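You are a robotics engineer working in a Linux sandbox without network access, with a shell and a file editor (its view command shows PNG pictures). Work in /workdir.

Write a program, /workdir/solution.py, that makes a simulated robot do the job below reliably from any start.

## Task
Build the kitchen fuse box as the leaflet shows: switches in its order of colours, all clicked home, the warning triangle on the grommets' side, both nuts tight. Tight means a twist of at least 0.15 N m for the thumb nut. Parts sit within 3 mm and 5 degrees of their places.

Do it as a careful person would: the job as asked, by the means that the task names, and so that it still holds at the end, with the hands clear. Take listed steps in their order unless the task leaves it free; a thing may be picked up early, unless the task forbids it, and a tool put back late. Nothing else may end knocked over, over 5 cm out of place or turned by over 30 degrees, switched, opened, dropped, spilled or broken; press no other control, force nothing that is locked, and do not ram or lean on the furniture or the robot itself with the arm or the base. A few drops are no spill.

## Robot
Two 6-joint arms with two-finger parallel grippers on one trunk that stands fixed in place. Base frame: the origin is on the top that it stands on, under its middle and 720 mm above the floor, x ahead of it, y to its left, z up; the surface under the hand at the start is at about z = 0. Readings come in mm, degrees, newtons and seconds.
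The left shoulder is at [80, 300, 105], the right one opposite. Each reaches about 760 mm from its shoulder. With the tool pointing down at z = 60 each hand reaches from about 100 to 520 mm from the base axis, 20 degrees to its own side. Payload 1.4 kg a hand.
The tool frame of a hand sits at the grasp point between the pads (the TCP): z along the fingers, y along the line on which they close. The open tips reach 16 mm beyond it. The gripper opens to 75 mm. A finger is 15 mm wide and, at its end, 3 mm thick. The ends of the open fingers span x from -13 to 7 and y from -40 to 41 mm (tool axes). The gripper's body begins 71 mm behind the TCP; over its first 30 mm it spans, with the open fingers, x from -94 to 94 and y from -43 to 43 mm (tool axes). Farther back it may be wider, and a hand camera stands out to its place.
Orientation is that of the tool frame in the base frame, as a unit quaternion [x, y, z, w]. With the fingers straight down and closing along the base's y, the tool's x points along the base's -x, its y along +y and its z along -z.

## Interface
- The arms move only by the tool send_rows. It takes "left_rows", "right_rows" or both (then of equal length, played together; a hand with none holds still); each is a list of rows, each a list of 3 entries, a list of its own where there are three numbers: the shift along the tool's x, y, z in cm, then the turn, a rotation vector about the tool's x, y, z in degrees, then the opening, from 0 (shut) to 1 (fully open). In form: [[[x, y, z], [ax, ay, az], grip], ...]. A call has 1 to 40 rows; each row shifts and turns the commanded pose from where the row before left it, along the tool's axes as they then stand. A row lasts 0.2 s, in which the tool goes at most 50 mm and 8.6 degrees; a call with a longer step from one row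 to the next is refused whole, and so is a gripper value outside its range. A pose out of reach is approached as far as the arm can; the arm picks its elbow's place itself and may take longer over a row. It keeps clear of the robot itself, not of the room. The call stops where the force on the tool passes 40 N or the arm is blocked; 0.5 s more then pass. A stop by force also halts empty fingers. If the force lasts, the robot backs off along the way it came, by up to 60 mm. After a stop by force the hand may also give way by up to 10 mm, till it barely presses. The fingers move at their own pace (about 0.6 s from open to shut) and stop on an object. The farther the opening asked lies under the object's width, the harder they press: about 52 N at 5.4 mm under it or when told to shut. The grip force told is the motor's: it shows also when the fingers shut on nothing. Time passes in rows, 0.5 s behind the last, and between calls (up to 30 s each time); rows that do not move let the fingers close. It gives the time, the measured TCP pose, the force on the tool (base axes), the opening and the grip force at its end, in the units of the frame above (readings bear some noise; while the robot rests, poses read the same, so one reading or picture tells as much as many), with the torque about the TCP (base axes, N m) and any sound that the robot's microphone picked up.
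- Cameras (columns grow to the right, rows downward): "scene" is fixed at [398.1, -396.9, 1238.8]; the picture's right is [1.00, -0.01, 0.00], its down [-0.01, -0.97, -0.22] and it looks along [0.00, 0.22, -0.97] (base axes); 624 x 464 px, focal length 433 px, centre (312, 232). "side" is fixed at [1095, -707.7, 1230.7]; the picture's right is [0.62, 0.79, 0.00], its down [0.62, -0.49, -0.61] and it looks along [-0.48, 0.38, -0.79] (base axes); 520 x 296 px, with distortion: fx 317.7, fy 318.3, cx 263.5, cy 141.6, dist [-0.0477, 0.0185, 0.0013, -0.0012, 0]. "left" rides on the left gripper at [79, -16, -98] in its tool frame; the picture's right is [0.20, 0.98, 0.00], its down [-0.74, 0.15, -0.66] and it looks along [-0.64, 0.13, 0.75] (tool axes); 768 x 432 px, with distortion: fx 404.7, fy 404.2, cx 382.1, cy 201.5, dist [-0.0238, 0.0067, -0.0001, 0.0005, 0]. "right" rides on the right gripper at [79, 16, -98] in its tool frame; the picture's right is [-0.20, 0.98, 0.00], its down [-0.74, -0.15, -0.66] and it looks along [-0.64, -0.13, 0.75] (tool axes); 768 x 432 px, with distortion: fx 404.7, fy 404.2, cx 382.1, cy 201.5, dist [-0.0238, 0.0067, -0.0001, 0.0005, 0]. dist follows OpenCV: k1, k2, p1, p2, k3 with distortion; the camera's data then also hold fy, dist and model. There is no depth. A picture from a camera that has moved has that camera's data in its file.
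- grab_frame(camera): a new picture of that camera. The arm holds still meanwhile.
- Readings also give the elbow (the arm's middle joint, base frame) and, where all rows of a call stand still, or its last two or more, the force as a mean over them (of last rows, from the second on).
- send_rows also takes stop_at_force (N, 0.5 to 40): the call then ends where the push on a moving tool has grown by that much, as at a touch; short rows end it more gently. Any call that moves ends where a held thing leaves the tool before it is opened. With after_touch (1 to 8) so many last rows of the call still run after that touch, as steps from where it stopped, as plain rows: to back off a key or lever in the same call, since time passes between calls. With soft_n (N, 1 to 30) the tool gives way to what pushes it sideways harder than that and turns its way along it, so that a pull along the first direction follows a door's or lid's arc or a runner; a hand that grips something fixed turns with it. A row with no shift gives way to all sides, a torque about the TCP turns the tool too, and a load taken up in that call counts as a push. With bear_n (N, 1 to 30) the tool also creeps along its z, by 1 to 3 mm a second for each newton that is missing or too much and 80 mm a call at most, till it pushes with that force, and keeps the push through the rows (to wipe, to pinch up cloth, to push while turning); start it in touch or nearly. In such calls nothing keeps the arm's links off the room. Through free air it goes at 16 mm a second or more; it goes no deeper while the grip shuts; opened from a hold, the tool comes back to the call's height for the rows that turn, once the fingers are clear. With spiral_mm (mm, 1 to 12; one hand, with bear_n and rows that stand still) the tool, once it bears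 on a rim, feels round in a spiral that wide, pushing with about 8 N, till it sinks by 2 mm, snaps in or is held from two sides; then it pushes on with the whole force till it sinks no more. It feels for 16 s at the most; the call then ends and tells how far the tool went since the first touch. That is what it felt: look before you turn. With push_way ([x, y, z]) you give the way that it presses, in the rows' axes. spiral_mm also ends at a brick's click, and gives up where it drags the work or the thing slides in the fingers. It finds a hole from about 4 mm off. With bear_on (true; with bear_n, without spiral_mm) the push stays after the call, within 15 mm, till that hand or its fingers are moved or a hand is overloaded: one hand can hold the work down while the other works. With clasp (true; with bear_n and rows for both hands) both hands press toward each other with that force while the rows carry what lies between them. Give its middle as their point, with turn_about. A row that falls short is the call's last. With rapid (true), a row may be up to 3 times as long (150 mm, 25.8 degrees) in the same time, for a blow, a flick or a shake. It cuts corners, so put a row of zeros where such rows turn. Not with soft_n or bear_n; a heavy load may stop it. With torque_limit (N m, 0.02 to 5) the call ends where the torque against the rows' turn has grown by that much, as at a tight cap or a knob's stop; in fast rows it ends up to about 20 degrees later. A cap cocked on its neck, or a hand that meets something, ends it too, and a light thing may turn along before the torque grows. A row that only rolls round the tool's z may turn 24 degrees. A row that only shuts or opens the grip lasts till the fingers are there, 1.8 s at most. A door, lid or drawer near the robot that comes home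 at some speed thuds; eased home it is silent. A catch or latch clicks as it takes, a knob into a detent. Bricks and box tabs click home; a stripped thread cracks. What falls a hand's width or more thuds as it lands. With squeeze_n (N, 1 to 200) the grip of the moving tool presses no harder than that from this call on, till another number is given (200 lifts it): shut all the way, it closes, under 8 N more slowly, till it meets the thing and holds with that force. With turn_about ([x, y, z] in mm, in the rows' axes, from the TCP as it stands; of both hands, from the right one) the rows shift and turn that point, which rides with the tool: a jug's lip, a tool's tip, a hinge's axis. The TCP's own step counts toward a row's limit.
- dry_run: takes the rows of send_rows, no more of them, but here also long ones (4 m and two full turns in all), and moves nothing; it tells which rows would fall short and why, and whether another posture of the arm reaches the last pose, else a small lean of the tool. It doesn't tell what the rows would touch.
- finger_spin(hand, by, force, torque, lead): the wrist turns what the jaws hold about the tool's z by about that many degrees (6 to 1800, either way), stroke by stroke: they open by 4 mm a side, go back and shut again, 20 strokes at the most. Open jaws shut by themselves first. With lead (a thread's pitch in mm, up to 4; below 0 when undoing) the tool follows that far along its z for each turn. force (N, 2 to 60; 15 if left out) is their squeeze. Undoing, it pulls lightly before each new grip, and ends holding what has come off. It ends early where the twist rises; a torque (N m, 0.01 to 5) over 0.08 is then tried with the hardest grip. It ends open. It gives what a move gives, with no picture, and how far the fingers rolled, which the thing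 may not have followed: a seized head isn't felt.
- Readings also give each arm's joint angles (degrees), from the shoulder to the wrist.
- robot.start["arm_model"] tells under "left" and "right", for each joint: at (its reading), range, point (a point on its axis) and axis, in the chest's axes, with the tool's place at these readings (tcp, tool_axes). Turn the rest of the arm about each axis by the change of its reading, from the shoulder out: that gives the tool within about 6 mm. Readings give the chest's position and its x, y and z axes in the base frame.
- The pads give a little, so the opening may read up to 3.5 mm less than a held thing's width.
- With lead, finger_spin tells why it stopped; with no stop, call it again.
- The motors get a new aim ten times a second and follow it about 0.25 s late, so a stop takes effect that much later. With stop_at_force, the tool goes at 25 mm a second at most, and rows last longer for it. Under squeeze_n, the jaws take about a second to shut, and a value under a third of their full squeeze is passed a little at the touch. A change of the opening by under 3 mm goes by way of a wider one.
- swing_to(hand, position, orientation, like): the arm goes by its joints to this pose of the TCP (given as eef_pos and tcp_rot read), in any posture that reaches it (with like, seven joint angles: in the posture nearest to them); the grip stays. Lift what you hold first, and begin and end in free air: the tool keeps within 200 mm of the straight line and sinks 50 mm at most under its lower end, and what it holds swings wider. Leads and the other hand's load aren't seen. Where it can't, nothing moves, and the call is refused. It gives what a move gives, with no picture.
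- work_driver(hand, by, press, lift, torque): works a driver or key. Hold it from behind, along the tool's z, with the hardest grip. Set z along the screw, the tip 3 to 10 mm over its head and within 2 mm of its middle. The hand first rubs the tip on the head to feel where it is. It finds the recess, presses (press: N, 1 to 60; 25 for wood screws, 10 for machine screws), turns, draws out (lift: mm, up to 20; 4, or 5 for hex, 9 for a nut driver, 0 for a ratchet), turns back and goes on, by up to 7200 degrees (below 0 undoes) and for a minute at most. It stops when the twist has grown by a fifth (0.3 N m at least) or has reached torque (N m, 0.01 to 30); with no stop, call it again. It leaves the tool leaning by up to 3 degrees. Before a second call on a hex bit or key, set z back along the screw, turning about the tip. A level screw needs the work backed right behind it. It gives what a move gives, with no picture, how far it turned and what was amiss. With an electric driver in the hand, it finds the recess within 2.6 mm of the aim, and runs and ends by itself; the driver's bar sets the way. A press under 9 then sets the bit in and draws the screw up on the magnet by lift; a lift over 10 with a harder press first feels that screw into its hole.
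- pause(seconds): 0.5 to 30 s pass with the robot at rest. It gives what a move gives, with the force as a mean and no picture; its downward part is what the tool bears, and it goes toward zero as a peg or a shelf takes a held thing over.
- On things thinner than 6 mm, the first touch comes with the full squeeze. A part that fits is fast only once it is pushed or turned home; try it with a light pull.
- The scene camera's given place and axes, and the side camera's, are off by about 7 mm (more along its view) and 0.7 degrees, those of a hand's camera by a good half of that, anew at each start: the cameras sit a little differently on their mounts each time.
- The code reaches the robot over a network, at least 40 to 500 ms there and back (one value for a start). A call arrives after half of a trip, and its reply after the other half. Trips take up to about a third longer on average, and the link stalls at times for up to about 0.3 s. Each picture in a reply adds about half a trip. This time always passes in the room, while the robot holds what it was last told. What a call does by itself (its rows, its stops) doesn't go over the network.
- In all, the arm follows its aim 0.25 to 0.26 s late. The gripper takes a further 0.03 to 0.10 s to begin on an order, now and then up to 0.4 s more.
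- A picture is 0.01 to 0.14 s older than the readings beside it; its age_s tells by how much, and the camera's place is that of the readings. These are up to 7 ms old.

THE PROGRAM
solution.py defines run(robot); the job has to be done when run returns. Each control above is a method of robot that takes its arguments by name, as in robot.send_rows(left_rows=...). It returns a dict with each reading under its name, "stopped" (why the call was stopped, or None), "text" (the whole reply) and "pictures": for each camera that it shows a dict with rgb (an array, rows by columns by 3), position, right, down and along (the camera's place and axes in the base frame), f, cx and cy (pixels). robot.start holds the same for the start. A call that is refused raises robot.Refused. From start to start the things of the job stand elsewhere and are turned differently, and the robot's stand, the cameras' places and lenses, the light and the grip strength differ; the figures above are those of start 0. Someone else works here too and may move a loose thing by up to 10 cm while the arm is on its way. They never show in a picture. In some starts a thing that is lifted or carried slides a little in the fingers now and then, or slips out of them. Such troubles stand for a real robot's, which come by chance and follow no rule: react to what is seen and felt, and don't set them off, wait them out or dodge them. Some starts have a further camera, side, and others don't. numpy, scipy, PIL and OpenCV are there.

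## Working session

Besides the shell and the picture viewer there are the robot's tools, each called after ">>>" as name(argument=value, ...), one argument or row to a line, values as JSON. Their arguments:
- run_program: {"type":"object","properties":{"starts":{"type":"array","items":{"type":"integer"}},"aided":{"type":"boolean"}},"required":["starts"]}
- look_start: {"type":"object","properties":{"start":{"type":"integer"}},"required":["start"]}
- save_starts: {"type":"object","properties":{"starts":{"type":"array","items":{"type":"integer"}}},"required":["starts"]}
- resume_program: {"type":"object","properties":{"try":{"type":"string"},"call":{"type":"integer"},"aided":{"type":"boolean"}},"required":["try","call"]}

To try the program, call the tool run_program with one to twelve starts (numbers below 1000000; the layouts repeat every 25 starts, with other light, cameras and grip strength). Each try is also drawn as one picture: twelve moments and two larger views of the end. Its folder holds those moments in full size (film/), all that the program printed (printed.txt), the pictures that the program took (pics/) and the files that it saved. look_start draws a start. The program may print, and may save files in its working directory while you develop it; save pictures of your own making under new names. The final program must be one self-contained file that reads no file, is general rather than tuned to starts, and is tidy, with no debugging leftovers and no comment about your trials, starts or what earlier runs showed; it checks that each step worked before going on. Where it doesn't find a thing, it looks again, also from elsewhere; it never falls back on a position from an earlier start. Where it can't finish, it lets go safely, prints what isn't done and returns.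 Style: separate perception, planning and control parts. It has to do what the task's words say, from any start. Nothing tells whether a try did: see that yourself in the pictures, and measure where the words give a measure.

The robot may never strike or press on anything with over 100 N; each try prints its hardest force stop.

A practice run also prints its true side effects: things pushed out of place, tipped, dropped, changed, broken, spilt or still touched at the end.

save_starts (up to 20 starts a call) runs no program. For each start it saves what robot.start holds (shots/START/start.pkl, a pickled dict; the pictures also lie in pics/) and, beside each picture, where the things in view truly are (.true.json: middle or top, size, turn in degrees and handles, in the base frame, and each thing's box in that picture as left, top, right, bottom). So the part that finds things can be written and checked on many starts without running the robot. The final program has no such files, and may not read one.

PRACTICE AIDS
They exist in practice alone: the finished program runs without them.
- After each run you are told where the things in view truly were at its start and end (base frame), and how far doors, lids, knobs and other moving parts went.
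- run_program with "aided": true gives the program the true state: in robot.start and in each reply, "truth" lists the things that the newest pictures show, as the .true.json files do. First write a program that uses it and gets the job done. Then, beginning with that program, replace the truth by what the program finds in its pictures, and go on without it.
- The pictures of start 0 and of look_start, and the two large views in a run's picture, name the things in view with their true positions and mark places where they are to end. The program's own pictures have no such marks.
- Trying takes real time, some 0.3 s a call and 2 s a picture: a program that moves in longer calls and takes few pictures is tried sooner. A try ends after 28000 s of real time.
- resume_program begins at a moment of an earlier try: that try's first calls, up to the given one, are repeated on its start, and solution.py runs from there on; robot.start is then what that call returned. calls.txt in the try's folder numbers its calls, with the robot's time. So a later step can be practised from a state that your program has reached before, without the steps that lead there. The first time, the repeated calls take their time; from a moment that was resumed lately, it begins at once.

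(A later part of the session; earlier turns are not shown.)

```bash
cd /workdir; cat src/45_space.py src/46_looking.py src/47_transfer.py
```

```text
# ======================================================================================================
# Planning: free space and paths
# ======================================================================================================


class Space:
    """The table and the things on it, as obstacles."""

    FAR = 30.0

    def __init__(self, things):
        self.things = []
        for thing in things:
            corners = apply(thing.pose, thing.shape.corners)
            self.things.append((thing.shape, inverse(thing.pose).astype(np.float32), corners.min(0), corners.max(0)))

    def room(self, centres, radii, table=True):
        """For each set of balls, with centres given as sets by 3 by balls, the least distance from the obstacles."""
        centres, radii = centres.astype(np.float32), radii.astype(np.float32)
        lows, highs = (centres - radii).min(2), (centres + radii).max(2)
        result = np.minimum(lows[:, 2], self.FAR) if table else np.full(len(centres), self.FAR, np.float32)
        for shape, inward, low, high in self.things:
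            near = np.flatnonzero(np.maximum(lows - high, low - highs).max(1) < result)
            if len(near):
                local = inward[:3, :3] @ centres[near] + inward[:3, 3:]
                middle, half = (v[:, None].astype(np.float32) for v in (shape.middle, shape.high - shape.middle))
                rows, which = np.nonzero((np.abs(local - middle) - half).max(1) - radii < result[near, None])
                if len(rows):
                    np.minimum.at(result, near[rows], shape.distance(local[rows, :, which]) - radii[which])
        return result.astype(float)

    def clearance(self, poses, balls, table=True):
        """For each pose, the least distance from the obstacles of balls (x, y, z, radius) that ride with it."""
        columns = np.vstack([balls.T[:3], np.ones(len(balls))], dtype=np.float32)
        return self.room(poses[:, :3].astype(np.float32) @ columns, balls[:, 3], table)


PARKED = np.array([-55, -20, 92, 72, 90, 0.0])
LINK_RADII = np.array([42, 42, 52, 48, 42, 42, 42, 45.0])


def link_centres(points):
    """Centres of balls that cover the upper arm and the forearm, from the points on the joints' axes."""
    return np.stack([points[..., joint, :] + share * (points[..., joint + 1, :] - points[..., joint, :])
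                     for joint, shares in ((1, (0.5, 0.75, 1)), (2, (0.2, 0.4, 0.6, 0.8, 1))) for share in shares], -2)


def from_rod(centres, start, end):
    along = (end - start)[..., None, :]
    share = np.clip(((centres - start[..., None, :]) * along).sum(-1) / (along ** 2).sum(-1), 0, 1)
    return np.linalg.norm(centres - start[..., None, :] - share[..., None] * along, axis=-1)


def body_clearance(model, joints, opening):
    """For an array of postures, about how far the arm is from its own body, the mast and the other arm when parked."""
    tool, points, _ = model.chain(joints)
    # A ball is x, y, z, radius and the share of the opening by which it moves along y.
    pairs = [(1, 10, 6, 12, 0.5), (-10, 2, -44, 26, 0.5), (-8, 43, -55, 30, 0), (-66, 40, -64, 34, 0)]
    balls = np.array([(x, side * y, z, radius, side * share) for x, y, z, radius, share in pairs for side in (-1, 1)]
                     + [(-37, 0, -123, 38, 0), (81, 17 if model.side == 'right' else -17, -110, 27, 0)])
    centres = apply(tool, balls[:, :3]) + (np.reshape(opening, (-1, 1)) * balls[:, 4])[..., None] * tool[:, None, :3, 1]
    plates = [np.linalg.norm(np.maximum(np.abs(centres - model.base * [1, side, 1] + [3, 0, 0]) - [32, 104, 54], 0), axis=-1) for side in (1, -1)]
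    own = plates + [from_rod(centres, np.array([0, 0, -50.0]), np.array([0, 0, 45.0])) - 45,
                    np.linalg.norm(centres - points[:, 1:2], axis=-1) - 40, from_rod(centres, points[:, 1], points[:, 2]) - 28]
    centres, radii = np.concatenate([centres, points[:, 4:], link_centres(points)], 1), np.r_[balls[:, 3], 45, 45, LINK_RADII]
    other = model.chain(PARKED)[1] * [1, -1, 1]
    foreign = [np.linalg.norm(centres[..., :2], axis=-1) - 20] + [from_rod(centres, *other[i:i + 2]) - 60 for i in (1, 2)]
    return np.minimum((np.min(own, 0) - balls[:, 3]).min(1), (np.min(foreign, 0) - radii).min(1))


def strain(hand, poses, opening):
    """For an array of tool poses, a cost that grows near the joints' limits and the robot's body; inf beyond them."""
    joints = hand.readings_for(poses)
    leeway = hand.model.leeway(joints)
    cost = np.full(leeway.shape, np.inf)
    reached = (leeway > 2.5) & (joints[..., 2] > 14)
    body = body_clearance(hand.model, joints[reached], np.broadcast_to(opening, cost.shape)[reached])
    stretch = np.maximum(45 - joints[reached][:, 2], 0) / 20
    cost[reached] = np.where(body > 8, (np.maximum(9 - leeway[reached], 0) / 4) ** 2 + (np.maximum(24 - body, 0) / 8) ** 2 + stretch, np.inf)
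    return cost


def swept(hand, a, b):
    """How far the hand and its load move between postures, roughly."""
    first, second = hand.model.forward(a), hand.model.forward(b)
    return np.linalg.norm(first[..., :3, 3] - second[..., :3, 3], axis=-1) + 1.5 * np.abs(a - b).max(-1)


def leaned(hand, pose, limit=45, leeway=4):
    """The posture for a pose, with the fingers leaning outward about the tool's point as little as reach demands."""
    axis = np.cross(unit((pose[:3, 3] - hand.model.base) * [1, 1, 0]), [0, 0, 1])
    joints = hand.readings_for(np.array([about(pose[:3, 3], turn(axis, angle)) @ pose for angle in np.linspace(0, limit, 16)]))
    reached = np.flatnonzero(hand.model.leeway(joints) > leeway)
    return joints[reached[0]] if len(reached) else None


def stepping_stones(hand, start, goal, spare, seed):
    """Postures above both ends of a path and high over the table, and a number of spare ones at random."""
    stones = []
    for joints in (start, goal):
        pose = hand.pose_at(joints)
        inward = unit((hand.model.base - pose[:3, 3]) * [1, 1, 0])
        for rise, back in ((15, 0), (35, 0), (65, 0), (100, 0), (135, 0), (35, 40), (80, 70), (120, 120), (70, -50)):
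            stones.append(leaned(hand, shift(*(inward * back + [0, 0, rise])) @ pose))
        stones.append(leaned(hand, pose @ shift(z=-45)))
    for share, middle in itertools.product((0, 0.5, 1), ([-15, 98, 72, 90], [-5, 75, 72, 90], [10, 62, 72, 90])):
        ends = start + share * (goal - start)
        stones.append(np.r_[ends[0], middle, ends[5]])
    stones = np.array([stone for stone in stones if stone is not None])
    random = np.random.default_rng(seed)
    pool = np.vstack([stones, start, goal])
    extra = pool[random.integers(len(pool), size=spare)] + random.normal(size=(spare, 6)) * [8, 8, 8, 10, 10, 20]
    stones = np.vstack([stones, extra])
    return stones[hand.model.leeway(stones) > 3]


def find_path(hand, space, balls, opening, goal):
    """Postures, one for each row of a call, that take the hand and its load to a goal; None where none is found.

    The path keeps a margin that grows with the distance from its ends, and it is slower where room is scarce.
    """
    def room(joints):
        links = link_centres(hand.model.chain(joints)[1]).swapaxes(1, 2)
        return np.min([space.clearance(hand.pose_at(joints), balls), space.room(links, LINK_RADII),
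                       np.maximum(body_clearance(hand.model, joints, opening) - 2, -1)], 0)

    def needed(joints):
        return np.min([np.minimum(0.6 * own, own - 0.5) + 0.12 * swept(hand, joints, end) for own, end in zip(own_room, ends)]
                      + [np.full(len(joints), 13.0)], 0)

    def leg(a, b):
        return a + np.linspace(0, 1, int(swept(hand, a, b) / 7) + 2)[:, None] * (b - a)

    ends = np.array([hand.joints, goal])
    own_room = room(ends)
    for spare in (0, 60, 250):
        stones = stepping_stones(hand, *ends, spare, spare)
        nodes = np.vstack([ends, stones[room(stones) > needed(stones)]])
        costs = swept(hand, nodes[:, None], nodes[None]) + 25
        checked = np.zeros(costs.shape, bool)
        for _ in range(250):
            lengths, before = dijkstra(costs, indices=0, return_predecessors=True)
            if lengths[1] > 1e5:
                break
            route = [1]
            while route[0] != 0:
                route.insert(0, before[route[0]])
            open_legs = [(i, j) for i, j in zip(route, route[1:]) if not checked[i, j]]
            if not open_legs:
                postures = np.vstack([leg(nodes[i], nodes[j]) for i, j in zip(route, route[1:])])
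                return paced(hand, postures, room(postures))
            for i, j in open_legs:
                postures = leg(nodes[i], nodes[j])
                free = room(postures)
                costs[i, j] = costs[j, i] = costs[i, j] * (1 + np.maximum(25 - free, 0).mean() / 10) if (free > needed(postures)).all() else 1e6
                checked[i, j] = checked[j, i] = True
    return None


def paced(hand, postures, room):
    """A path's postures spaced out in time: slowly at its ends and corners and near obstacles."""
    steps = swept(hand, postures[:-1], postures[1:])
    done = np.cumsum(steps)
    corners = np.r_[0, done[steps < 1e-6], done[-1]]
    speed = np.minimum(6 + 1.4 * np.maximum(room[1:], 0), 12 + 0.6 * np.abs(done[:, None] - corners).min(1))
    clock = np.r_[0, np.cumsum(np.maximum(steps / speed, np.abs(np.diff(postures, axis=0)).max(1) / 7) + 1e-6)]
    times = np.linspace(0, clock[-1], int(clock[-1]) + 2)[1:]
    return np.array([np.interp(times, clock, column) for column in postures.T]).T


# ======================================================================================================
# Planning: where to look from
# ======================================================================================================

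GAZES = unit([[0, -0.22, 1], [-0.5, -0.2, 1], [0.5, -0.2, 1]])
ATTITUDES = np.array([turn('z', heading) @ turn('y', pitch) @ turn('x', roll) @ DOWN for heading in range(0, 360, 20)
                      for pitch in range(-60, 49, 12) for roll in (-24, -12, 0, 12, 24)])


def viewpoints(hand, opening, space, things, points, distance, near, used=(), headroom=85):
    """Postures, best first, from which the hand's camera sees the points from about a distance.

    They lie close to a given posture, keep the fingers high and keep the camera off the places that were used.
    """
    attitude, gaze, factors = (a.ravel() for a in np.meshgrid(range(len(ATTITUDES)), range(len(GAZES)), [0.7, 0.85, 1, 1.2, 1.5, 2]))
    cameras = (ATTITUDES @ hand.camera.local)[attitude]
    rays = np.einsum('nij,nj->ni', cameras[:, :3, :3], GAZES[gaze])
    cameras[:, :3, 3] = points.mean(0) - rays * (distance * factors)[:, None]
    tools = cameras @ inverse(hand.camera.local)
    costs = strain(hand, tools, opening) + 4 * np.abs(np.log(factors)) + 1.5 * (gaze > 0) + 5 * (1 + rays[:, 2]) + 9 * np.maximum(rays[:, 2] + 0.75, 0)
    costs += (np.maximum(headroom + 16 - tools[:, 2, 3], 0) / 15) ** 2
    for place in used:
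        costs += 8 * np.exp(-(np.linalg.norm(cameras[:, :3, 3] - place, axis=1) / 130) ** 2)
    alive = np.flatnonzero(np.isfinite(costs))
    joints = hand.readings_for(tools[alive])
    costs = costs[alive] + swept(hand, joints, near) / 130
    order = np.argsort(costs)[:500]
    costs[order] += crowding(space.clearance(tools[alive[order]], hand_hull(opening, 8)) - 10, 18)
    options = []
    for index in sorted(order, key=costs.__getitem__)[:50]:
        if np.isinf(costs[index]) or (options and costs[index] > min(options)[0] + 1.5):
            break
        screens = things + [Thing(hand_shape(opening), tools[alive[index]])] + hand.links(joints[index])
        hidden = 1 - in_sight(hand.lens, cameras[alive[index]], screens, points).mean()
        options.append((costs[index] + 9 * hidden, index))
    return [joints[index] for _, index in sorted(options)]

# ======================================================================================================
# Planning: which hand takes a part how, and where it is set down on its way
# ======================================================================================================

LIFT = shift(z=10)
SPARES = (13, 7)
LOOSE = 5
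NUT_OPENING = 38
STROKE_STEP = 8


class Move:
    """One hand brings a part with one grasp to a target: its seat (in the box's frame) or a place on the table."""

    def __init__(self, kind, hand, grasp, way, target, cost):
        self.kind, self.hand, self.grasp, self.way, self.target, self.cost = kind, hand, grasp, way, target, cost


def crowding(room, wanted):
    """Cost of having less room than wanted; inf with next to none."""
    return np.where(room > 0.4, 3 * (np.maximum(wanted - room, 0) / wanted) ** 2, np.inf)


def between(start, end, count):
    """Poses on the straight way from one pose to another, the end among them."""
    rotation = to_twist(inverse(start) @ end) * [0, 0, 0, 1, 1, 1]
    return np.array([shift(*(end - start)[:3, 3] * share) @ start @ from_twist(rotation * share) for share in np.linspace(0, 1, count + 1)[1:]])


def skin_balls(shape, pose=np.eye(4)):
    return np.pad(apply(pose, shape.skin), ((0, 0), (0, 1)))


def fingers_spare(space, pose, grasp):
    """How much wider than the part the fingers best open to take it at a pose, and the cost of the room left."""
    tool = pose @ grasp.pose
    tools = np.array([tool, *between(tool, tool @ grasp.back, 3), LIFT @ tool])
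    costs = [crowding(space.clearance(tools, hand_hull(grasp.opening(spare)), False).min(), 7) + (SPARES[0] - spare) / 5 for spare in SPARES]
    return SPARES[np.argmin(costs)], float(min(costs))


def seat_room(space, seat, tool, width):
    """The least room of the fingers on the last stretch into a seat, where the tool has the given pose, and as they let go."""
    tools = np.array([shift(z=rise) @ tool for rise in np.linspace(0, seat.entry[-1][2, 3], 4)])
    return min(space.clearance(tools, hand_hull(opening), False).min() for opening in (width - 2, width + LOOSE))


class Transfer:
    """Finds the cheapest chain of moves that brings a part to its seat.

    The graph's nodes are holds (a hand and a grasp) and places on the table; room is checked only along chains tried.
    Holds and places like those of moves that have failed cost more. The held grasp is one that a hand has already.
    """

    RELAY = 7.0

    def __init__(self, hands, space, box, seat, failed=(), held=None):
        self.hands, self.space, self.box, self.seat, self.kind = hands, space, box, seat, seat.kind
        self.failed, self.held = [move for move in failed if move.kind is self.kind], held
        self.grasps = self.kind.grasps + ([held] if held else [])
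        self.holds = [(hand, grasp) for hand in hands for grasp in self.grasps]
        self.tools = np.array([grasp.pose for grasp in self.grasps])
        self.backs = np.array([grasp.back for grasp in self.grasps])
        self.own = np.array([grasp.cost + sum(2 + (move.grasp is grasp) for move in self.failed
                                              if move.hand is hand and gap(move.grasp.pose, grasp.pose)[1] < 25) for hand, grasp in self.holds])
        self.lifting = self.own + [np.inf if grasp.weak or grasp is held else 0 for _, grasp in self.holds]
        self.seated = [seat.pose @ twin for twin in self.kind.twins]
        self.at_seat = np.array([self._seat_costs(pose) for pose in self.seated])
        if seat.way == 'screw':
            self.at_seat += 12 * np.minimum(self.at_seat / 6, 1).mean(0) - 4
        self.places, self.at_places = [], np.zeros((0, len(self.holds)))
        self.checked = set()

    def _strain(self, variants, usable):
        """For each hold the worst strain over variants of the tool poses, which are arrays ending in grasps by 4 by 4."""
        costs = []
        for hand in self.hands:
            cost = np.where(np.broadcast_to(usable, variants[0].shape[:-2]), 0.0, np.inf)
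            openings = np.broadcast_to([grasp.opening(SPARES[0]) for grasp in self.grasps], cost.shape)
            for poses in variants:
                alive = np.isfinite(cost)
                cost[alive] = np.maximum(cost[alive], strain(hand, poses[alive], openings[alive]))
            costs.append(cost)
        return np.concatenate(costs, -1)

    def _seat_costs(self, pose):
        variants = [self.box @ offset @ pose @ self.tools for offset in (np.eye(4), self.seat.entry[-1])]
        slants = np.array([grasp.slant for grasp in self.grasps])
        penalty = (slants / (30 if self.seat.way == 'screw' else 60)) ** 2
        return self._strain(variants, slants < 62) + np.tile(penalty, len(self.hands))

    def _table_costs(self, poses):
        """For poses that are alike but for their place and heading on the table, the costs of all holds."""
        tools = poses[:, None] @ self.tools
        hulls = [hand_hull(grasp.opening(SPARES[0])) for grasp in self.grasps]
        heights = np.array([(hull[:, :3] @ tool[2, :3] + tool[2, 3] - hull[:, 3]).min() for tool, hull in zip(tools[0], hulls)])
        slants = np.degrees(np.arccos(np.clip(-tools[0, :, 2, 2], -1, 1)))
        extra = crowding(heights, 2.5) + (slants / 50) ** 2
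        return self._strain([tools, tools @ self.backs, LIFT @ tools], np.isfinite(extra)) + np.tile(extra, len(self.hands))

    def _add_places(self, poses, limit):
        """Adds up to so many of the poses as places, where the part has room."""
        poses = poses[np.random.default_rng(0).permutation(len(poses))[:4 * limit]]
        room = self.space.clearance(poses, skin_balls(self.kind.shape), False)
        chosen = np.flatnonzero(room > 9)[:limit]
        if len(chosen):
            extra = (Space.FAR - room[chosen]) / 20 + sum(4 * (np.linalg.norm((poses[chosen] - move.target)[:, :2, 3], axis=1) < 45)
                                                          for move in self.failed if move.way != 'seat')
            self.places += list(poses[chosen])
            self.at_places = np.vstack([self.at_places, self._table_costs(poses[chosen]) + extra[:, None]])

    def _add_free_places(self, rests):
        """Places between the arms and in open ground before each, at a number of headings."""
        spots = np.array([(x, y, 0) for x in range(140, 441, 50) for y in range(-560, 561, 40)], float)
        reach = np.min([np.linalg.norm(spots - hand.model.base, axis=1) for hand in self.hands], 0)
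        room = self.space.clearance(np.array([shift(*spot) for spot in spots]), np.array([[0, 0, 5, 25.0]]), False)
        shared, open_ground = (room > 0) & (np.abs(spots[:, 1]) < 130), (room >= Space.FAR) & (spots[:, 1] % 80 == 0)
        spots = spots[(shared | open_ground) & (reach > 150) & (reach < 430) & (np.abs(spots[:, 1] - self.box[1, 3]) < 520)]
        for rest in rests:
            self._add_places(np.array([planar(x, y, yaw) @ rest for x, y, _ in spots for yaw in range(0, 360, 30)]), 300)

    def first_move(self, pose):
        """The first move of the best chain from a pose on the table; None where there is no chain."""
        at_start = self._table_costs(pose[None])[0]
        direct = self._search(pose, at_start + self.lifting, 0)
        if direct and direct.cost < self.RELAY + 3:
            return direct
        upright = pose[2, 2] > 0.9 and self.kind.steady[0] is self.kind.rests[0]
        self._add_free_places(self.kind.steady[:1] if upright else self.kind.steady)
        return self._search(pose, at_start + self.lifting, 3) or self._drag(pose, at_start + self.own)

    def onward_move(self, hand):
        """Where the hand that has the held grasp should set the part down."""
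        self._add_free_places(self.kind.steady)
        return self._search(None, np.array([0 if hold == (hand, self.held) else np.inf for hold in self.holds]), 3, 1)

    def aside_move(self, pose, away_from):
        """A move to a free place well away from a point."""
        self._add_free_places([rest for rest in self.kind.steady if rest[2, :3] @ pose[2, :3] > 0.9])
        far = np.linalg.norm(np.array(self.places)[:, :2, 3] - away_from[:2], axis=1) > 260
        self.at_places[~far] = np.inf
        return self._search(pose, self._table_costs(pose[None])[0] + self.lifting, 3, 1)

    def _drag(self, pose, at_start):
        """A short slide over the table to a place from which a chain goes on."""
        first = len(self.places)
        steps = [planar(x, y, 0) @ about(pose[:3, 3], turn('z', yaw)) @ pose for yaw in (0, -25, 25, -50, 50)
                 for x, y in itertools.product(range(-150, 151, 30), repeat=2)]
        self._add_places(np.array(steps), 400)
        balls = skin_balls(self.kind.shape)
        least = min(5, self.space.clearance(pose[None], balls, False)[0] - 1)
        barred = np.zeros(self.at_places.shape)
        barred[:first] = np.inf
        barred[first:] += np.array([[sum(gap(pose, place)) / 60] for place in self.places[first:]]).reshape(-1, 1)
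        for _ in range(300):
            move = self._search(pose, at_start, 3, 1, barred)
            if move is None:
                return None
            index, hold = next(i for i, place in enumerate(self.places) if place is move.target), self.holds.index((move.hand, move.grasp))
            poses = between(pose, move.target, 16)
            tools = poses @ move.grasp.pose
            if self.space.clearance(poses, balls, False).min() < least:
                barred[index] = np.inf
            elif self.space.clearance(tools, hand_hull(move.grasp.width), False).min() < 2 or np.isinf(strain(move.hand, tools, move.grasp.width)).any():
                barred[index, hold] = np.inf
            else:
                return Move(self.kind, move.hand, move.grasp, 'drag', move.target, move.cost)
        return None

    def _search(self, pose, at_start, most, least=0, first_leg=0.0):
        """The first move of the cheapest chain with so many stops at most and least; first_leg adds to the first stop's costs."""
        count, at_start, started = len(self.tools), at_start.copy(), set()
        for _ in range(3000):
            total, links = self._cheapest(at_start, most if self.places else 0, least, first_leg)
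            if not links:
                return None
            fresh = [link for link in links if (*link[:2], link[2] % count) not in self.checked | started]
            if not fresh:
                (_, _, hold), (where, index, _) = links[:2]
                return Move(self.kind, *self.holds[hold], where, (self.seated if where == 'seat' else self.places)[index], total)
            where, index, hold = fresh[0]
            (started if where == 'start' else self.checked).add((where, index, hold % count))
            grasp, alike = self.holds[hold][1], slice(hold % count, None, count)
            if where == 'seat':
                room = seat_room(self.space, self.seat, self.box @ self.seated[index] @ grasp.pose, grasp.width)
                self.at_seat[index, alike] += crowding(room, 3)
            elif where == 'place':
                self.at_places[index, alike] += fingers_spare(self.space, self.places[index], grasp)[1]
            elif pose is not None:
                at_start[alike] += fingers_spare(self.space, pose, grasp)[1]
        return None

    def _cheapest(self, at_start, most, least, first_leg):
        """Total cost and links (where, index, hold) of the cheapest chain; no links where there is none."""
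        onward = self.at_seat.min(0)
        totals, steps = [at_start + onward + (np.inf if least else 0)], []
        for stops in range(most):
            if min(total.min() for total in totals) < (stops + 1) * self.RELAY:
                break
            usable = np.flatnonzero(np.isfinite(onward + self.lifting))
            if not len(usable):
                break
            taking = self.at_places[:, usable] + (onward + self.lifting)[usable]
            leaving = self.at_places + taking.min(1, keepdims=True) + self.RELAY
            steps.append((leaving, usable[taking.argmin(1)]))
            onward = leaving.min(0)
            totals.append(at_start + ((leaving + first_leg).min(0) if np.ndim(first_leg) else onward))
        stops, hold = np.unravel_index(np.argmin(totals), np.shape(totals))
        if np.isinf(totals[stops][hold]):
            return np.inf, []
        total, links = float(totals[stops][hold]), [('start', 0, hold)]
        for leaving, taken in steps[:stops][::-1]:
            place = (leaving[:, hold] + (first_leg[:, hold] if np.ndim(first_leg) and len(links) == 1 else 0)).argmin()
            links += [('place', place, hold), ('place', place, taken[place])]
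            hold = taken[place]
        return total, links + [('seat', self.at_seat[:, hold].argmin(), hold)]


def pressing_attitude(hand, space, spot):
    """The best turn of the shut hand for pressing down on a spot; None where it cannot get there."""
    attitudes = ATTITUDES[ATTITUDES[:, 2, 2] < -0.75]
    tools = shift(*spot) @ attitudes @ shift(*-FINGERTIP)
    costs = np.maximum(strain(hand, shift(z=-8) @ tools, 0), strain(hand, shift(z=20) @ tools, 0)) + 30 * (1 + attitudes[:, 2, 2])
    order = np.argsort(costs)[:60]
    costs = costs[order] + crowding(space.clearance(shift(z=4) @ tools[order], hand_hull(0)), 4)
    return attitudes[order[costs.argmin()]] if np.isfinite(costs.min()) else None


def stroke(hand, space, nut, grip):
    """Poses of the tool along the longest clockwise sweep about a nut's axis for which it has reach and room.

    The grip is the tool's pose in the nut's frame.
    """
    poses = np.array([nut @ turn('z', -angle) @ grip for angle in range(0, 360, STROKE_STEP)])
    free = np.isfinite(strain(hand, poses, NUT_OPENING) + strain(hand, shift(z=12) @ poses, NUT_OPENING))
    free &= space.clearance(shift(z=3) @ poses, hand_hull(NUT_OPENING)) > 1
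    lengths = [np.argmin(np.roll(free, -first)) for first in range(len(poses))]
    return np.roll(poses, -np.argmax(lengths), 0)[:max(lengths)]


def turning_hold(hands, space, kind, nut):
    """The hand and the grasp with the longest and most upright strokes on a nut at a pose."""
    holds = [(hand, grasp) for hand in hands for grasp in kind.grasps if grasp.pose[1, 1] > 0.999]
    return max(holds, key=lambda hold: len(stroke(hold[0], space, nut, hold[1].pose)) / (1 + (hold[1].slant / 20) ** 2))
```

```bash
cd /workdir; cat src/50_arm.py src/25_kit.py
```

```text
# ======================================================================================================
# Control: one arm
# ======================================================================================================


class Trouble(Exception):
    """A step did not go as planned."""


class Friction:
    """Learns how far each joint's aim has to lead it, by direction and load."""

    def __init__(self):
        self.factors = np.array([[0, -0.1, -0.1, -0.05, 0, 0], [0.6, 1.05, 1.05, 1.15, 1.15, 0.95],
                                 [0, -0.045, 0, 0, 0, 0], [0, 0.14, 0.1, 0.2, 0, 0]]).T
        self.covariance = np.tile(np.diag([0.08, 0.25, 0.03, 0.04]) ** 2, (6, 1, 1))

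    @staticmethod
    def features(directions, weight):
        load = weight - [0, 4.2, 5.2, 0.2, 0, 0]
        return np.stack([np.ones(6), directions, load, directions * load], 1)

    def lead(self, directions, weight):
        return (self.features(directions, weight) * self.factors).sum(1)

    def learn(self, directions, weight, lags):
        self.covariance += np.diag([0.01, 0.015, 0, 0]) ** 2
        for joint, features in enumerate(self.features(directions, weight)):
            if directions[joint]:
                link = self.covariance[joint] @ features
                gain = link / (features @ link + 0.18 ** 2)
                self.factors[joint] += gain * np.clip(lags[joint] - features @ self.factors[joint], -0.6, 0.6)
                self.covariance[joint] -= np.outer(gain, link)


class Arm:
    """Moves one arm by its joints, making up for their friction and their softness."""

    STIFFNESS = np.array([80.0, 80.0, 80.0, 10.0, 10.0, 10.0])
    JUMP = np.array([0.09, 0.17, 0.17, 0.14, 0.12, 0.15])

    def __init__(self, robot, hand):
        self.robot, self.hand, self.side, self.model = robot, hand, hand.side, hand.model
        self.grip = 1.0
        self.friction = Friction()
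        self.reply, self.heard, self.aim = robot.start, '', None
        self.regain_aim()

    def read(self, reply):
        """Takes in a reply's readings; the tool's position refines the rounded joint angles."""
        self.reply = reply
        self.heard += reply.get('heard') or ''
        joints = np.array(reply[self.side + '_joint angles'])[self.model.USED]
        tool = self.model.forward(joints)
        jacobian = tool[:3, :3] @ self.model.jacobian(joints)[:3]
        miss = np.array(reply[self.side + '_eef_pos']) - tool[:3, 3]
        self.hand.moved_to(joints + jacobian.T @ np.linalg.solve(jacobian @ jacobian.T + 6 * np.eye(3), miss))
        self.hand.opening = reply[self.side + '_grip_width']

    def rows(self, postures, start):
        """Rows that take the commanded pose through the postures."""
        rows = []
        for pose in self.model.forward(np.clip(postures, *(self.model.limits + [0.7, -0.7]).T)):
            count = int(max(gap(start, pose)[0] / 48, gap(start, pose)[1] / 8.4)) + 1
            for remaining in range(count, 0, -1):
                step = to_twist(inverse(start) @ pose) / remaining
                rows.append([(step[:3] / 10).tolist(), np.degrees(step[3:]).tolist(), float(self.grip)])
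                start = start @ from_twist(step)
        return rows

    def send(self, postures):
        rows = self.rows(postures, self.aim)
        for first in range(0, len(rows), 40):
            batch = rows[first:first + 40]
            reply = self.robot.send_rows(**{self.side + '_rows': batch})
            for move, rotation, _ in batch:
                self.aim = self.aim @ from_twist(np.r_[np.array(move) * 10, np.radians(rotation)])
            self.read(reply)
            if reply['stopped'] or 'out of reach' in reply['text']:
                self.regain_aim()
                raise Trouble(reply['stopped'] or 'the arm fell short')

    def regain_aim(self):
        """Gives the arm a known aim where it stands; rows only tell changes, so their small losses add up."""
        aim = self.model.forward(self.hand.joints + self.lead(self.hand.joints))
        try:
            self.read(self.robot.swing_to(hand=self.side, position=aim[:3, 3].tolist(), like=self.reply[self.side + '_joint angles'],
                                          orientation=Rotation.from_matrix(aim[:3, :3]).as_quat().tolist()))
        except self.robot.Refused:
            pass
        self.aim = aim

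    def lead(self, joints, directions=0.0):
        return self.friction.lead(np.zeros(6) + directions, self.model.weight(joints))

    def follow(self, postures, learn=True):
        """Goes through the postures and comes to rest at the last, with no pull left on the joints."""
        path = np.vstack([self.hand.joints, postures])
        directions = np.clip(np.diff(path, axis=0) / 0.03, -1, 1)
        aims = [joints + self.lead(joints, way) for joints, way in zip(path[1:], directions)]
        first = path[0] + self.lead(path[0], 0.8 * directions[0])
        self.send([first] + aims + [aims[-1]] * 3 + [path[-1] + self.lead(path[-1])])
        if learn:
            run = path[-1] - path[max(0, len(path) - 5)]
            sure = (np.abs(run) > 0.5) & (run * directions[-1] >= np.abs(run))
            self.friction.learn(np.where(sure, directions[-1], 0), self.model.weight(path[-1]), aims[-1] - self.hand.joints)

    def straight(self, pose, step=6.0, learn=True):
        """Moves the tool along a straight line to where it truly has the pose."""
        distance, angle = gap(self.hand.pose, pose)
        postures = [leaned(self.hand, stage, 15, 1.5) for stage in between(self.hand.pose, pose, int(max(distance, 3 * angle) / step) + 1)]
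        if any(posture is None for posture in postures):
            raise Trouble('the pose is out of reach')
        self.follow(postures, learn)

    def settle(self, pose, point, tolerance, tries=10):
        """Nudges the tool to a pose with as few joints as will do, since each moves in small jumps.

        What counts is the error at a point of the tool's frame; the tolerance is a twist in the room's axes.
        """
        subsets, stuck = np.array(list(itertools.product([False, True], repeat=6))[1:]), np.zeros(6)
        for attempt in range(tries + 1):
            here = self.hand.pose @ shift(*point)
            scale = np.kron(np.eye(2), here[:3, :3]) / tolerance[:, None]
            error = scale @ to_twist(inverse(here) @ pose @ shift(*point))
            if np.abs(error).max() < 1 + 0.05 * attempt or attempt == tries:
                return float(np.abs(error).max())
            jacobian = scale @ adjoint(shift(*np.negative(point))) @ self.model.jacobian(self.hand.joints)
            options = []
            for subset in subsets:
                step = np.zeros(6)
                step[subset] = np.linalg.lstsq(jacobian[:, subset], error, rcond=None)[0]
                step = np.sign(step) * np.maximum(np.abs(step), 1.3 * self.JUMP)
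                options.append((((error - jacobian @ step) ** 2).sum() + ((jacobian * self.JUMP * subset) ** 2).sum(), step))
            step = min(options, key=lambda option: option[0])[1]
            start = self.hand.joints
            aim = start + step + self.lead(start, np.sign(step)) + np.where(stuck * step > 0, stuck, 0)
            kick = np.sign(step) * np.maximum(0.45 - np.abs(step), 0)
            self.send([aim + kick, aim, aim, start + step + self.lead(start)])
            stayed = (self.hand.joints - start) * step < 0.3 * step ** 2
            stuck = np.where(step == 0, stuck, np.clip(stuck + 0.2 * np.sign(step), -0.8, 0.8) * stayed)

    def give(self, joints, force, point):
        """By how much the joints' aims must lie beyond a posture for a point of the tool to push down with a force."""
        force = -force * self.hand.pose_at(joints)[2, :3]
        torques = np.degrees(self.model.jacobian(joints)).T @ np.r_[force, np.cross(point, force)] / 1000
        return np.degrees(torques / self.STIFFNESS)

    def sweep(self, poses, force, point):
        """Goes through the poses while pushing down; gives the twist against a clockwise turn at the end, in N m."""
        path = np.vstack([self.hand.joints, self.hand.readings_for(poses)])
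        directions = np.clip(np.diff(path, axis=0) / 0.1, -1, 1)
        aims = [joints + self.lead(joints, way) + self.give(joints, force, point) for joints, way in zip(path[1:], directions)]
        self.send(aims + [aims[-1]] * 2)
        return self.reply[self.side + '_moment'][2]

    def push(self, pose, force, point):
        """Pushes down with a point of the tool, which stands about at the pose; a tremor frees the joints' friction."""
        joints = self.hand.readings_for(pose)
        aim = joints + self.give(joints, force, point)
        self.send([aim + self.lead(joints, way) for way in (0.7, -0.7, 0.7, -0.7, 0)])

    def relax(self):
        self.send([self.hand.joints + self.lead(self.hand.joints)] * 2)

    def set_grip(self, opening, squeeze=200):
        self.grip = float(np.clip(opening / FULL_OPENING, 0, 1))
        self.read(self.robot.send_rows(**{self.side + '_rows': [[[0, 0, 0], [0, 0, 0], self.grip]]}, squeeze_n=squeeze))

# ======================================================================================================
# The kit: kinds of parts, how they can be held, and their seats in the leaflet's order
# ======================================================================================================

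PITCHES = (0, 11, -11, 22, -22, 33, -33, 45, -45, 55, -55, 66, -66, 78, -78, 90, -90,
           102, -102, 114, -114, 125, -125, 135, -135, 147, -147, 158, -158, 169, -169, 180)


class Grasp:
    """A pose of the tool in a part's frame, with the part's width there and a cost: the lower, the surer.

    A weak grasp lies too far from the part's middle to lift it, but will do to drag it. The way back frees the fingers.
    """

    def __init__(self, pose, width, cost=0.0, weak=False, back=shift(z=-20)):
        self.pose, self.width, self.cost, self.weak, self.back = pose, width, cost, weak, back

    @property
    def slant(self):
        """Degrees between the fingers and the part's own way down."""
        return float(np.degrees(np.arccos(np.clip(-self.pose[2, 2], -1, 1))))

    def opening(self, spare):
        return min(self.width + spare, FULL_OPENING)


def pinches(axis, width, spots, cost=0.0, pitches=PITCHES, weak=False):
    """Grasps that close along an axis with the pads on the spots, from both sides and pitched about that axis."""
    facing = {'x': turn('z', 90), 'y': np.eye(4), 'z': turn('x', 90)}[axis]
    return [Grasp(shift(*spot) @ facing @ turn('z', yaw) @ turn('y', -pitch) @ DOWN @ shift(*-PAD), width, cost, weak)
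            for spot in spots for yaw in (0, 180) for pitch in pitches]


class Kind:
    """A kind of part. It may lie on the table turned by any of the tumbles, and looks the same turned by the twins.

    The key is the colour by which it is spotted, and the par is a score that its fits seldom fall under.
    A kind with a holder stands upright only in that.
    """

    def __init__(self, name, shape, key, par, grasps, tumbles=(), twins=(0,), count=1, holder=None):
        self.name, self.shape, self.key, self.par, self.count, self.holder = name, shape, key, par, count, holder
        self.twins = [turn('z', angle) for angle in twins]
        self.rests = [shift(z=3 if holder else 0) @ self._resting(np.eye(4))] + [self._resting(turn(*tumble)) for tumble in tumbles]
        self.guises = [Shape(shape.solids + holder_shape(-3).solids) if holder else shape] + [shape] * len(tumbles)
        self.steady = self.rests[1:] if holder else self.rests
        self.lies = [rest @ twin for rest in self.rests for twin in self.twins[:2]]
        self._grasps = grasps
        keyed = np.vstack([solid.corners for solid in shape.solids if (solid.colour == key).all()])
        self.key_point, self.key_area = (keyed.min(0) + keyed.max(0)) / 2, np.sort(np.ptp(keyed, axis=0))[1:].prod()
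        self.family = 'dark' if max(key) < 100 else 'pale' if min(key) > 170 else 'bright'

    def laid(self, pose):
        """The pose at rest on the table that is nearest to a pose."""
        rest = max(self.lies, key=lambda rest: rest[2, :3] @ pose[2, :3])
        return planar(*apply(pose, self.shape.middle)[:2], yaw_of(pose @ inverse(rest))) @ rest

    def _resting(self, rotation):
        middle, corners = apply(rotation, self.shape.middle), apply(rotation, self.shape.corners)
        return shift(-middle[0], -middle[1], -corners[:, 2].min()) @ rotation

    def _room(self, pose, opening):
        hull = hand_hull(opening)
        return (self.shape.distance(apply(pose, hull[:, :3])) - hull[:, 3]).min()

    def grasps(self):
        """The grasps, raised a little where they graze the part or the table, that leave enough of both pads on the part."""
        pad = np.array([(x, 0, z) for z in np.arange(15, -6, -1) for x in np.arange(6, np.interp(z, *FINGER.T[:2]), -1)])
        kept = []
        for grasp in self._grasps:
            downward = [rest for rest in self.lies if (rest @ grasp.pose)[2, 2] < -0.38]
            if not downward:
                continue
            pose, hull = grasp.pose, hand_hull(grasp.opening(5))
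            for rest in downward:
                height = (apply(rest @ pose, hull[:, :3])[:, 2] - hull[:, 3]).min()
                if -3.5 < height < 1.5:
                    pose = shift(*rest[2, :3] * (1.5 - height)) @ pose
            raised = (shift(z=rise) @ pose for rise in np.arange(0, 5, 0.7))
            pose = next((higher for higher in raised if self._room(higher, grasp.opening(5)) > 1.4), None)
            if pose is None:
                continue
            area = min((self.shape.distance(apply(pose, pad + [0, y, 0])) < 0).sum() for y in both(grasp.width / 2 - 1))
            if area > (3 if grasp.cost > 1 else 25):
                back = next(shift(z=-z) for z in range(20, 120, 6) if self._room(pose @ shift(z=-z), grasp.width / 2) > 7 or z > 110)
                kept.append(Grasp(pose, grasp.width, grasp.cost + 60 / max(area, 25), grasp.weak, back))
        return kept


class Seat:
    """Where a part of a kind belongs in the box, and the offsets from there by which it comes in, farthest first.

    The part goes home in one of three ways: 'click', 'slide' or 'screw'. The spot is where it may be pressed on.
    A part that stops higher above its seat than the catch has missed its way.
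    """

    def __init__(self, kind, pose, entry, way, spot, catch=3.2):
        self.kind, self.pose, self.way, self.spot, self.catch = kind, pose, way, np.array(spot, float), catch
        self.entry = [shift(*offset) for offset in entry]
        self.part, self.home = None, False

    def miss(self, pose):
        """The twist, in the box's axes, by which a part at a pose in the box is off this seat."""
        twists = [to_twist(shift(*-self.pose[:3, 3]) @ pose @ inverse(twin)) for twin in self.kind.twins]
        return min(twists, key=lambda twist: np.linalg.norm(twist[3:])) * [1, 1, 1, 1, 1, self.way != 'screw']

    def takes(self, pose, across, up, angle):
        """Whether a part at a pose in the box is off this seat by less than these bounds."""
        miss = self.miss(pose)
        return np.linalg.norm(miss[:2]) < across and miss[2] < up and np.degrees(np.linalg.norm(miss[3:])) < angle


def module_grasps(poles, top):
    sideways = pinches('x', 18 * poles - 0.6, [(0, 10, 62), (0, 0, 40)] if top > 60 else [(0, 0, 38)], 0.5, PITCHES[:13])
    return sideways + pinches('z', SHOULDER, [(0, y, SHOULDER / 2) for y in both(34)], 0.8)


def switch_kind(name, colour, poles):
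    nose = pinches('y', 45, [(x, 0, z) for x in (0, -2.5, 2.5) for z in (68, 63)], 0, PITCHES[:21])
    return Kind(name, switch_shape(colour, poles), colour, 1.35, nose + module_grasps(poles, NOSE_TOP), [('y', 90), ('y', -90)])


def surge_base_kind():
    clips = pinches('y', 45.4, [(x, 0, 54) for x in (0, -2.5, 2.5)], 0, PITCHES[:21])
    return Kind('surge protector base', surge_base_shape(), WHITE, 1.45, clips + module_grasps(1, 57), [('y', 90), ('y', -90)])


def bar_kind(name, colour):
    grasps = pinches('y', 14, [(0, 0, 12)]) + pinches('y', 14, [(x, 0, 12) for x in both(20)], 0.7, PITCHES[:9])
    grasps += pinches('x', 60, [(0, 0, 10)], 0.5) + pinches('z', 22.2, [(0, 0, 11.1)], 0.8)
    return Kind(name, bar_shape(colour), colour, 1.15, grasps, [('x', 90), ('x', 180)], (0, 180))


def grommet_kind():
    grasps = pinches('y', 12.9, [(0, 0, 13)]) + pinches('x', 31.8, [(0, 0, 13)], 0.5) + pinches('z', 20.3, [(0, 0, 10.15)], 0.8)
    return Kind('cable grommet', grommet_shape(), BLACK, 1.35, grasps, [('x', 90), ('y', 90)], (0, 180), 2)


def comb_kind():
    grasps = pinches('x', 19.6, [(0, 0, 20.5), (0, 0, 22.5)], 0, PITCHES[:23] + (51, -51, 58, -58))
    grasps += pinches('y', 9.6, [(0, 0, 20.5)], 0, PITCHES[:9]) + pinches('z', 13.5, [(x, 0, 6.75) for x in (-45, -27, 27, 45)], 1.5)
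    holder = Kind('comb holder', holder_shape(), SHADOW, 1.35, [], [], (0, 180))
    return Kind('busbar comb', comb_shape(), SLATE, 1.22, grasps, [('x', 90)], (0, 180), holder=holder)


def cartridge_kind():
    grasps = pinches('y', 38, [(x, 0, z) for x in (0, -2, 2) for z in (21, 19)], 0, PITCHES[:7])
    grasps += pinches('y', 38, [(0, 0, 15)]) + pinches('x', 17, [(0, 0, 15)], 0.5) + pinches('z', 24, [(0, 0, 12)], 0.8)
    return Kind('surge cartridge', cartridge_shape(), TEAL, 1.4, grasps, [('y', 90), ('x', 90), ('x', 180)], (0, 180))


def cover_kind():
    grasps = [grasp for x in (0, -25, 25, -50, 50) for grasp in pinches('y', 54.4, [(x, 0, 60)], (x / 30) ** 2, PITCHES[:11])]
    grasps += pinches('x', 3.4, [(x, 0, 60) for x in both(91.9)], 0, PITCHES[:11], True)
    grasps += pinches('y', 54.4, [(x, 0, 60) for x in both(84)], 0, PITCHES[:11], True)
    return Kind('fuse box cover', cover_shape(), YELLOW, 1.35, grasps)


def nut_kind():
    grasps = [Grasp(turn('z', angle) @ grasp.pose, grasp.width)
              for angle in range(0, 180, 20) for grasp in pinches('y', 24.4, [(0, 0, 10.4)], 0, PITCHES[:11])]
    return Kind('thumb nut', nut_shape(), BLACK, 1.35, grasps, [], range(0, 360, 20), 2)


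def window_kind():
    grasps = pinches('y', 10.2, [(0, 0, 13)], 0, PITCHES[:11]) + pinches('x', 38.4, [(0, 0, 13)], 0.5, PITCHES[:11])
    grasps += pinches('y', 54.2, [(x, 0, 6) for x in both(70)], 0, PITCHES[:11], True)
    return Kind('clear window', window_shape(), GREY, 1.6, grasps, [], (0, 180))


def leaflet_seats():
    """The seats of all parts, in the order of the leaflet's steps."""
    bars = bar_kind('blue neutral bar', DEEP_BLUE), bar_kind('green earth bar', DEEP_GREEN)
    seats = [Seat(kind, shift(*pocket, FLOOR + 1), [(0, 0, 22), (0, 0, 10)], 'click', (0, 0, 22.2)) for kind, pocket in zip(bars, POCKETS)]
    grommet, nut = grommet_kind(), nut_kind()
    seats += [Seat(grommet, shift(*notch, FLOOR + 1), [(0, 0, 34), (0, 0, 25)], 'slide', (0, 0, 20.3)) for notch in NOTCHES]
    row = [switch_kind('red main switch', RED, 2), surge_base_kind(), switch_kind('black leakage switch', BLACK, 2)]
    row += [switch_kind(name + ' breaker', colour, 1) for name, colour in
            (('purple', PURPLE), ('blue', BLUE), ('yellow', YELLOW), ('orange', ORANGE), ('green', GREEN))]
    for kind, x in zip(row, (-72, -45, -18, 9, 27, 45, 63, 81)):
        entry = [(10, 0, 39), (0, 0, 32)] if x > 70 else [(10, 0, 31 if x > 60 else 21), (0, 0, 9)]
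        seats.append(Seat(kind, shift(x, 0, RAIL), entry, 'click', (0, 0, SHOULDER) if kind is row[1] else (0, 10, NOSE_TOP)))
    seats.append(Seat(comb_kind(), shift(36, SOCKET_Y, RAIL + SHOULDER - 8.8), [(0, -6, 24), (0, 0, 13)], 'slide', (0, 0, 25.6)))
    seats.append(Seat(cartridge_kind(), shift(-45, 0, RAIL + SHOULDER), [(0, 0, 38), (0, 0, 28)], 'click', (0, 0, 24), 7.5))
    seats.append(Seat(cover_kind(), shift(z=WALL_TOP), [(0, 0, 72), (0, 0, 22)], 'slide', (0, -42, COVER_TOP)))
    seats += [Seat(nut, shift(*stud, WALL_TOP + COVER_TOP), [(0, 0, 22), (0, 0, 16)], 'screw', (0, 0, NUT_HEIGHT), 9.5) for stud in STUDS]
    seats.append(Seat(window_kind(), shift(z=WALL_TOP + COLLAR_TOP - 4.5), [(0, 0, 18), (0, 0, 9)], 'click', (0, 0, 17.5)))
    return seats
```

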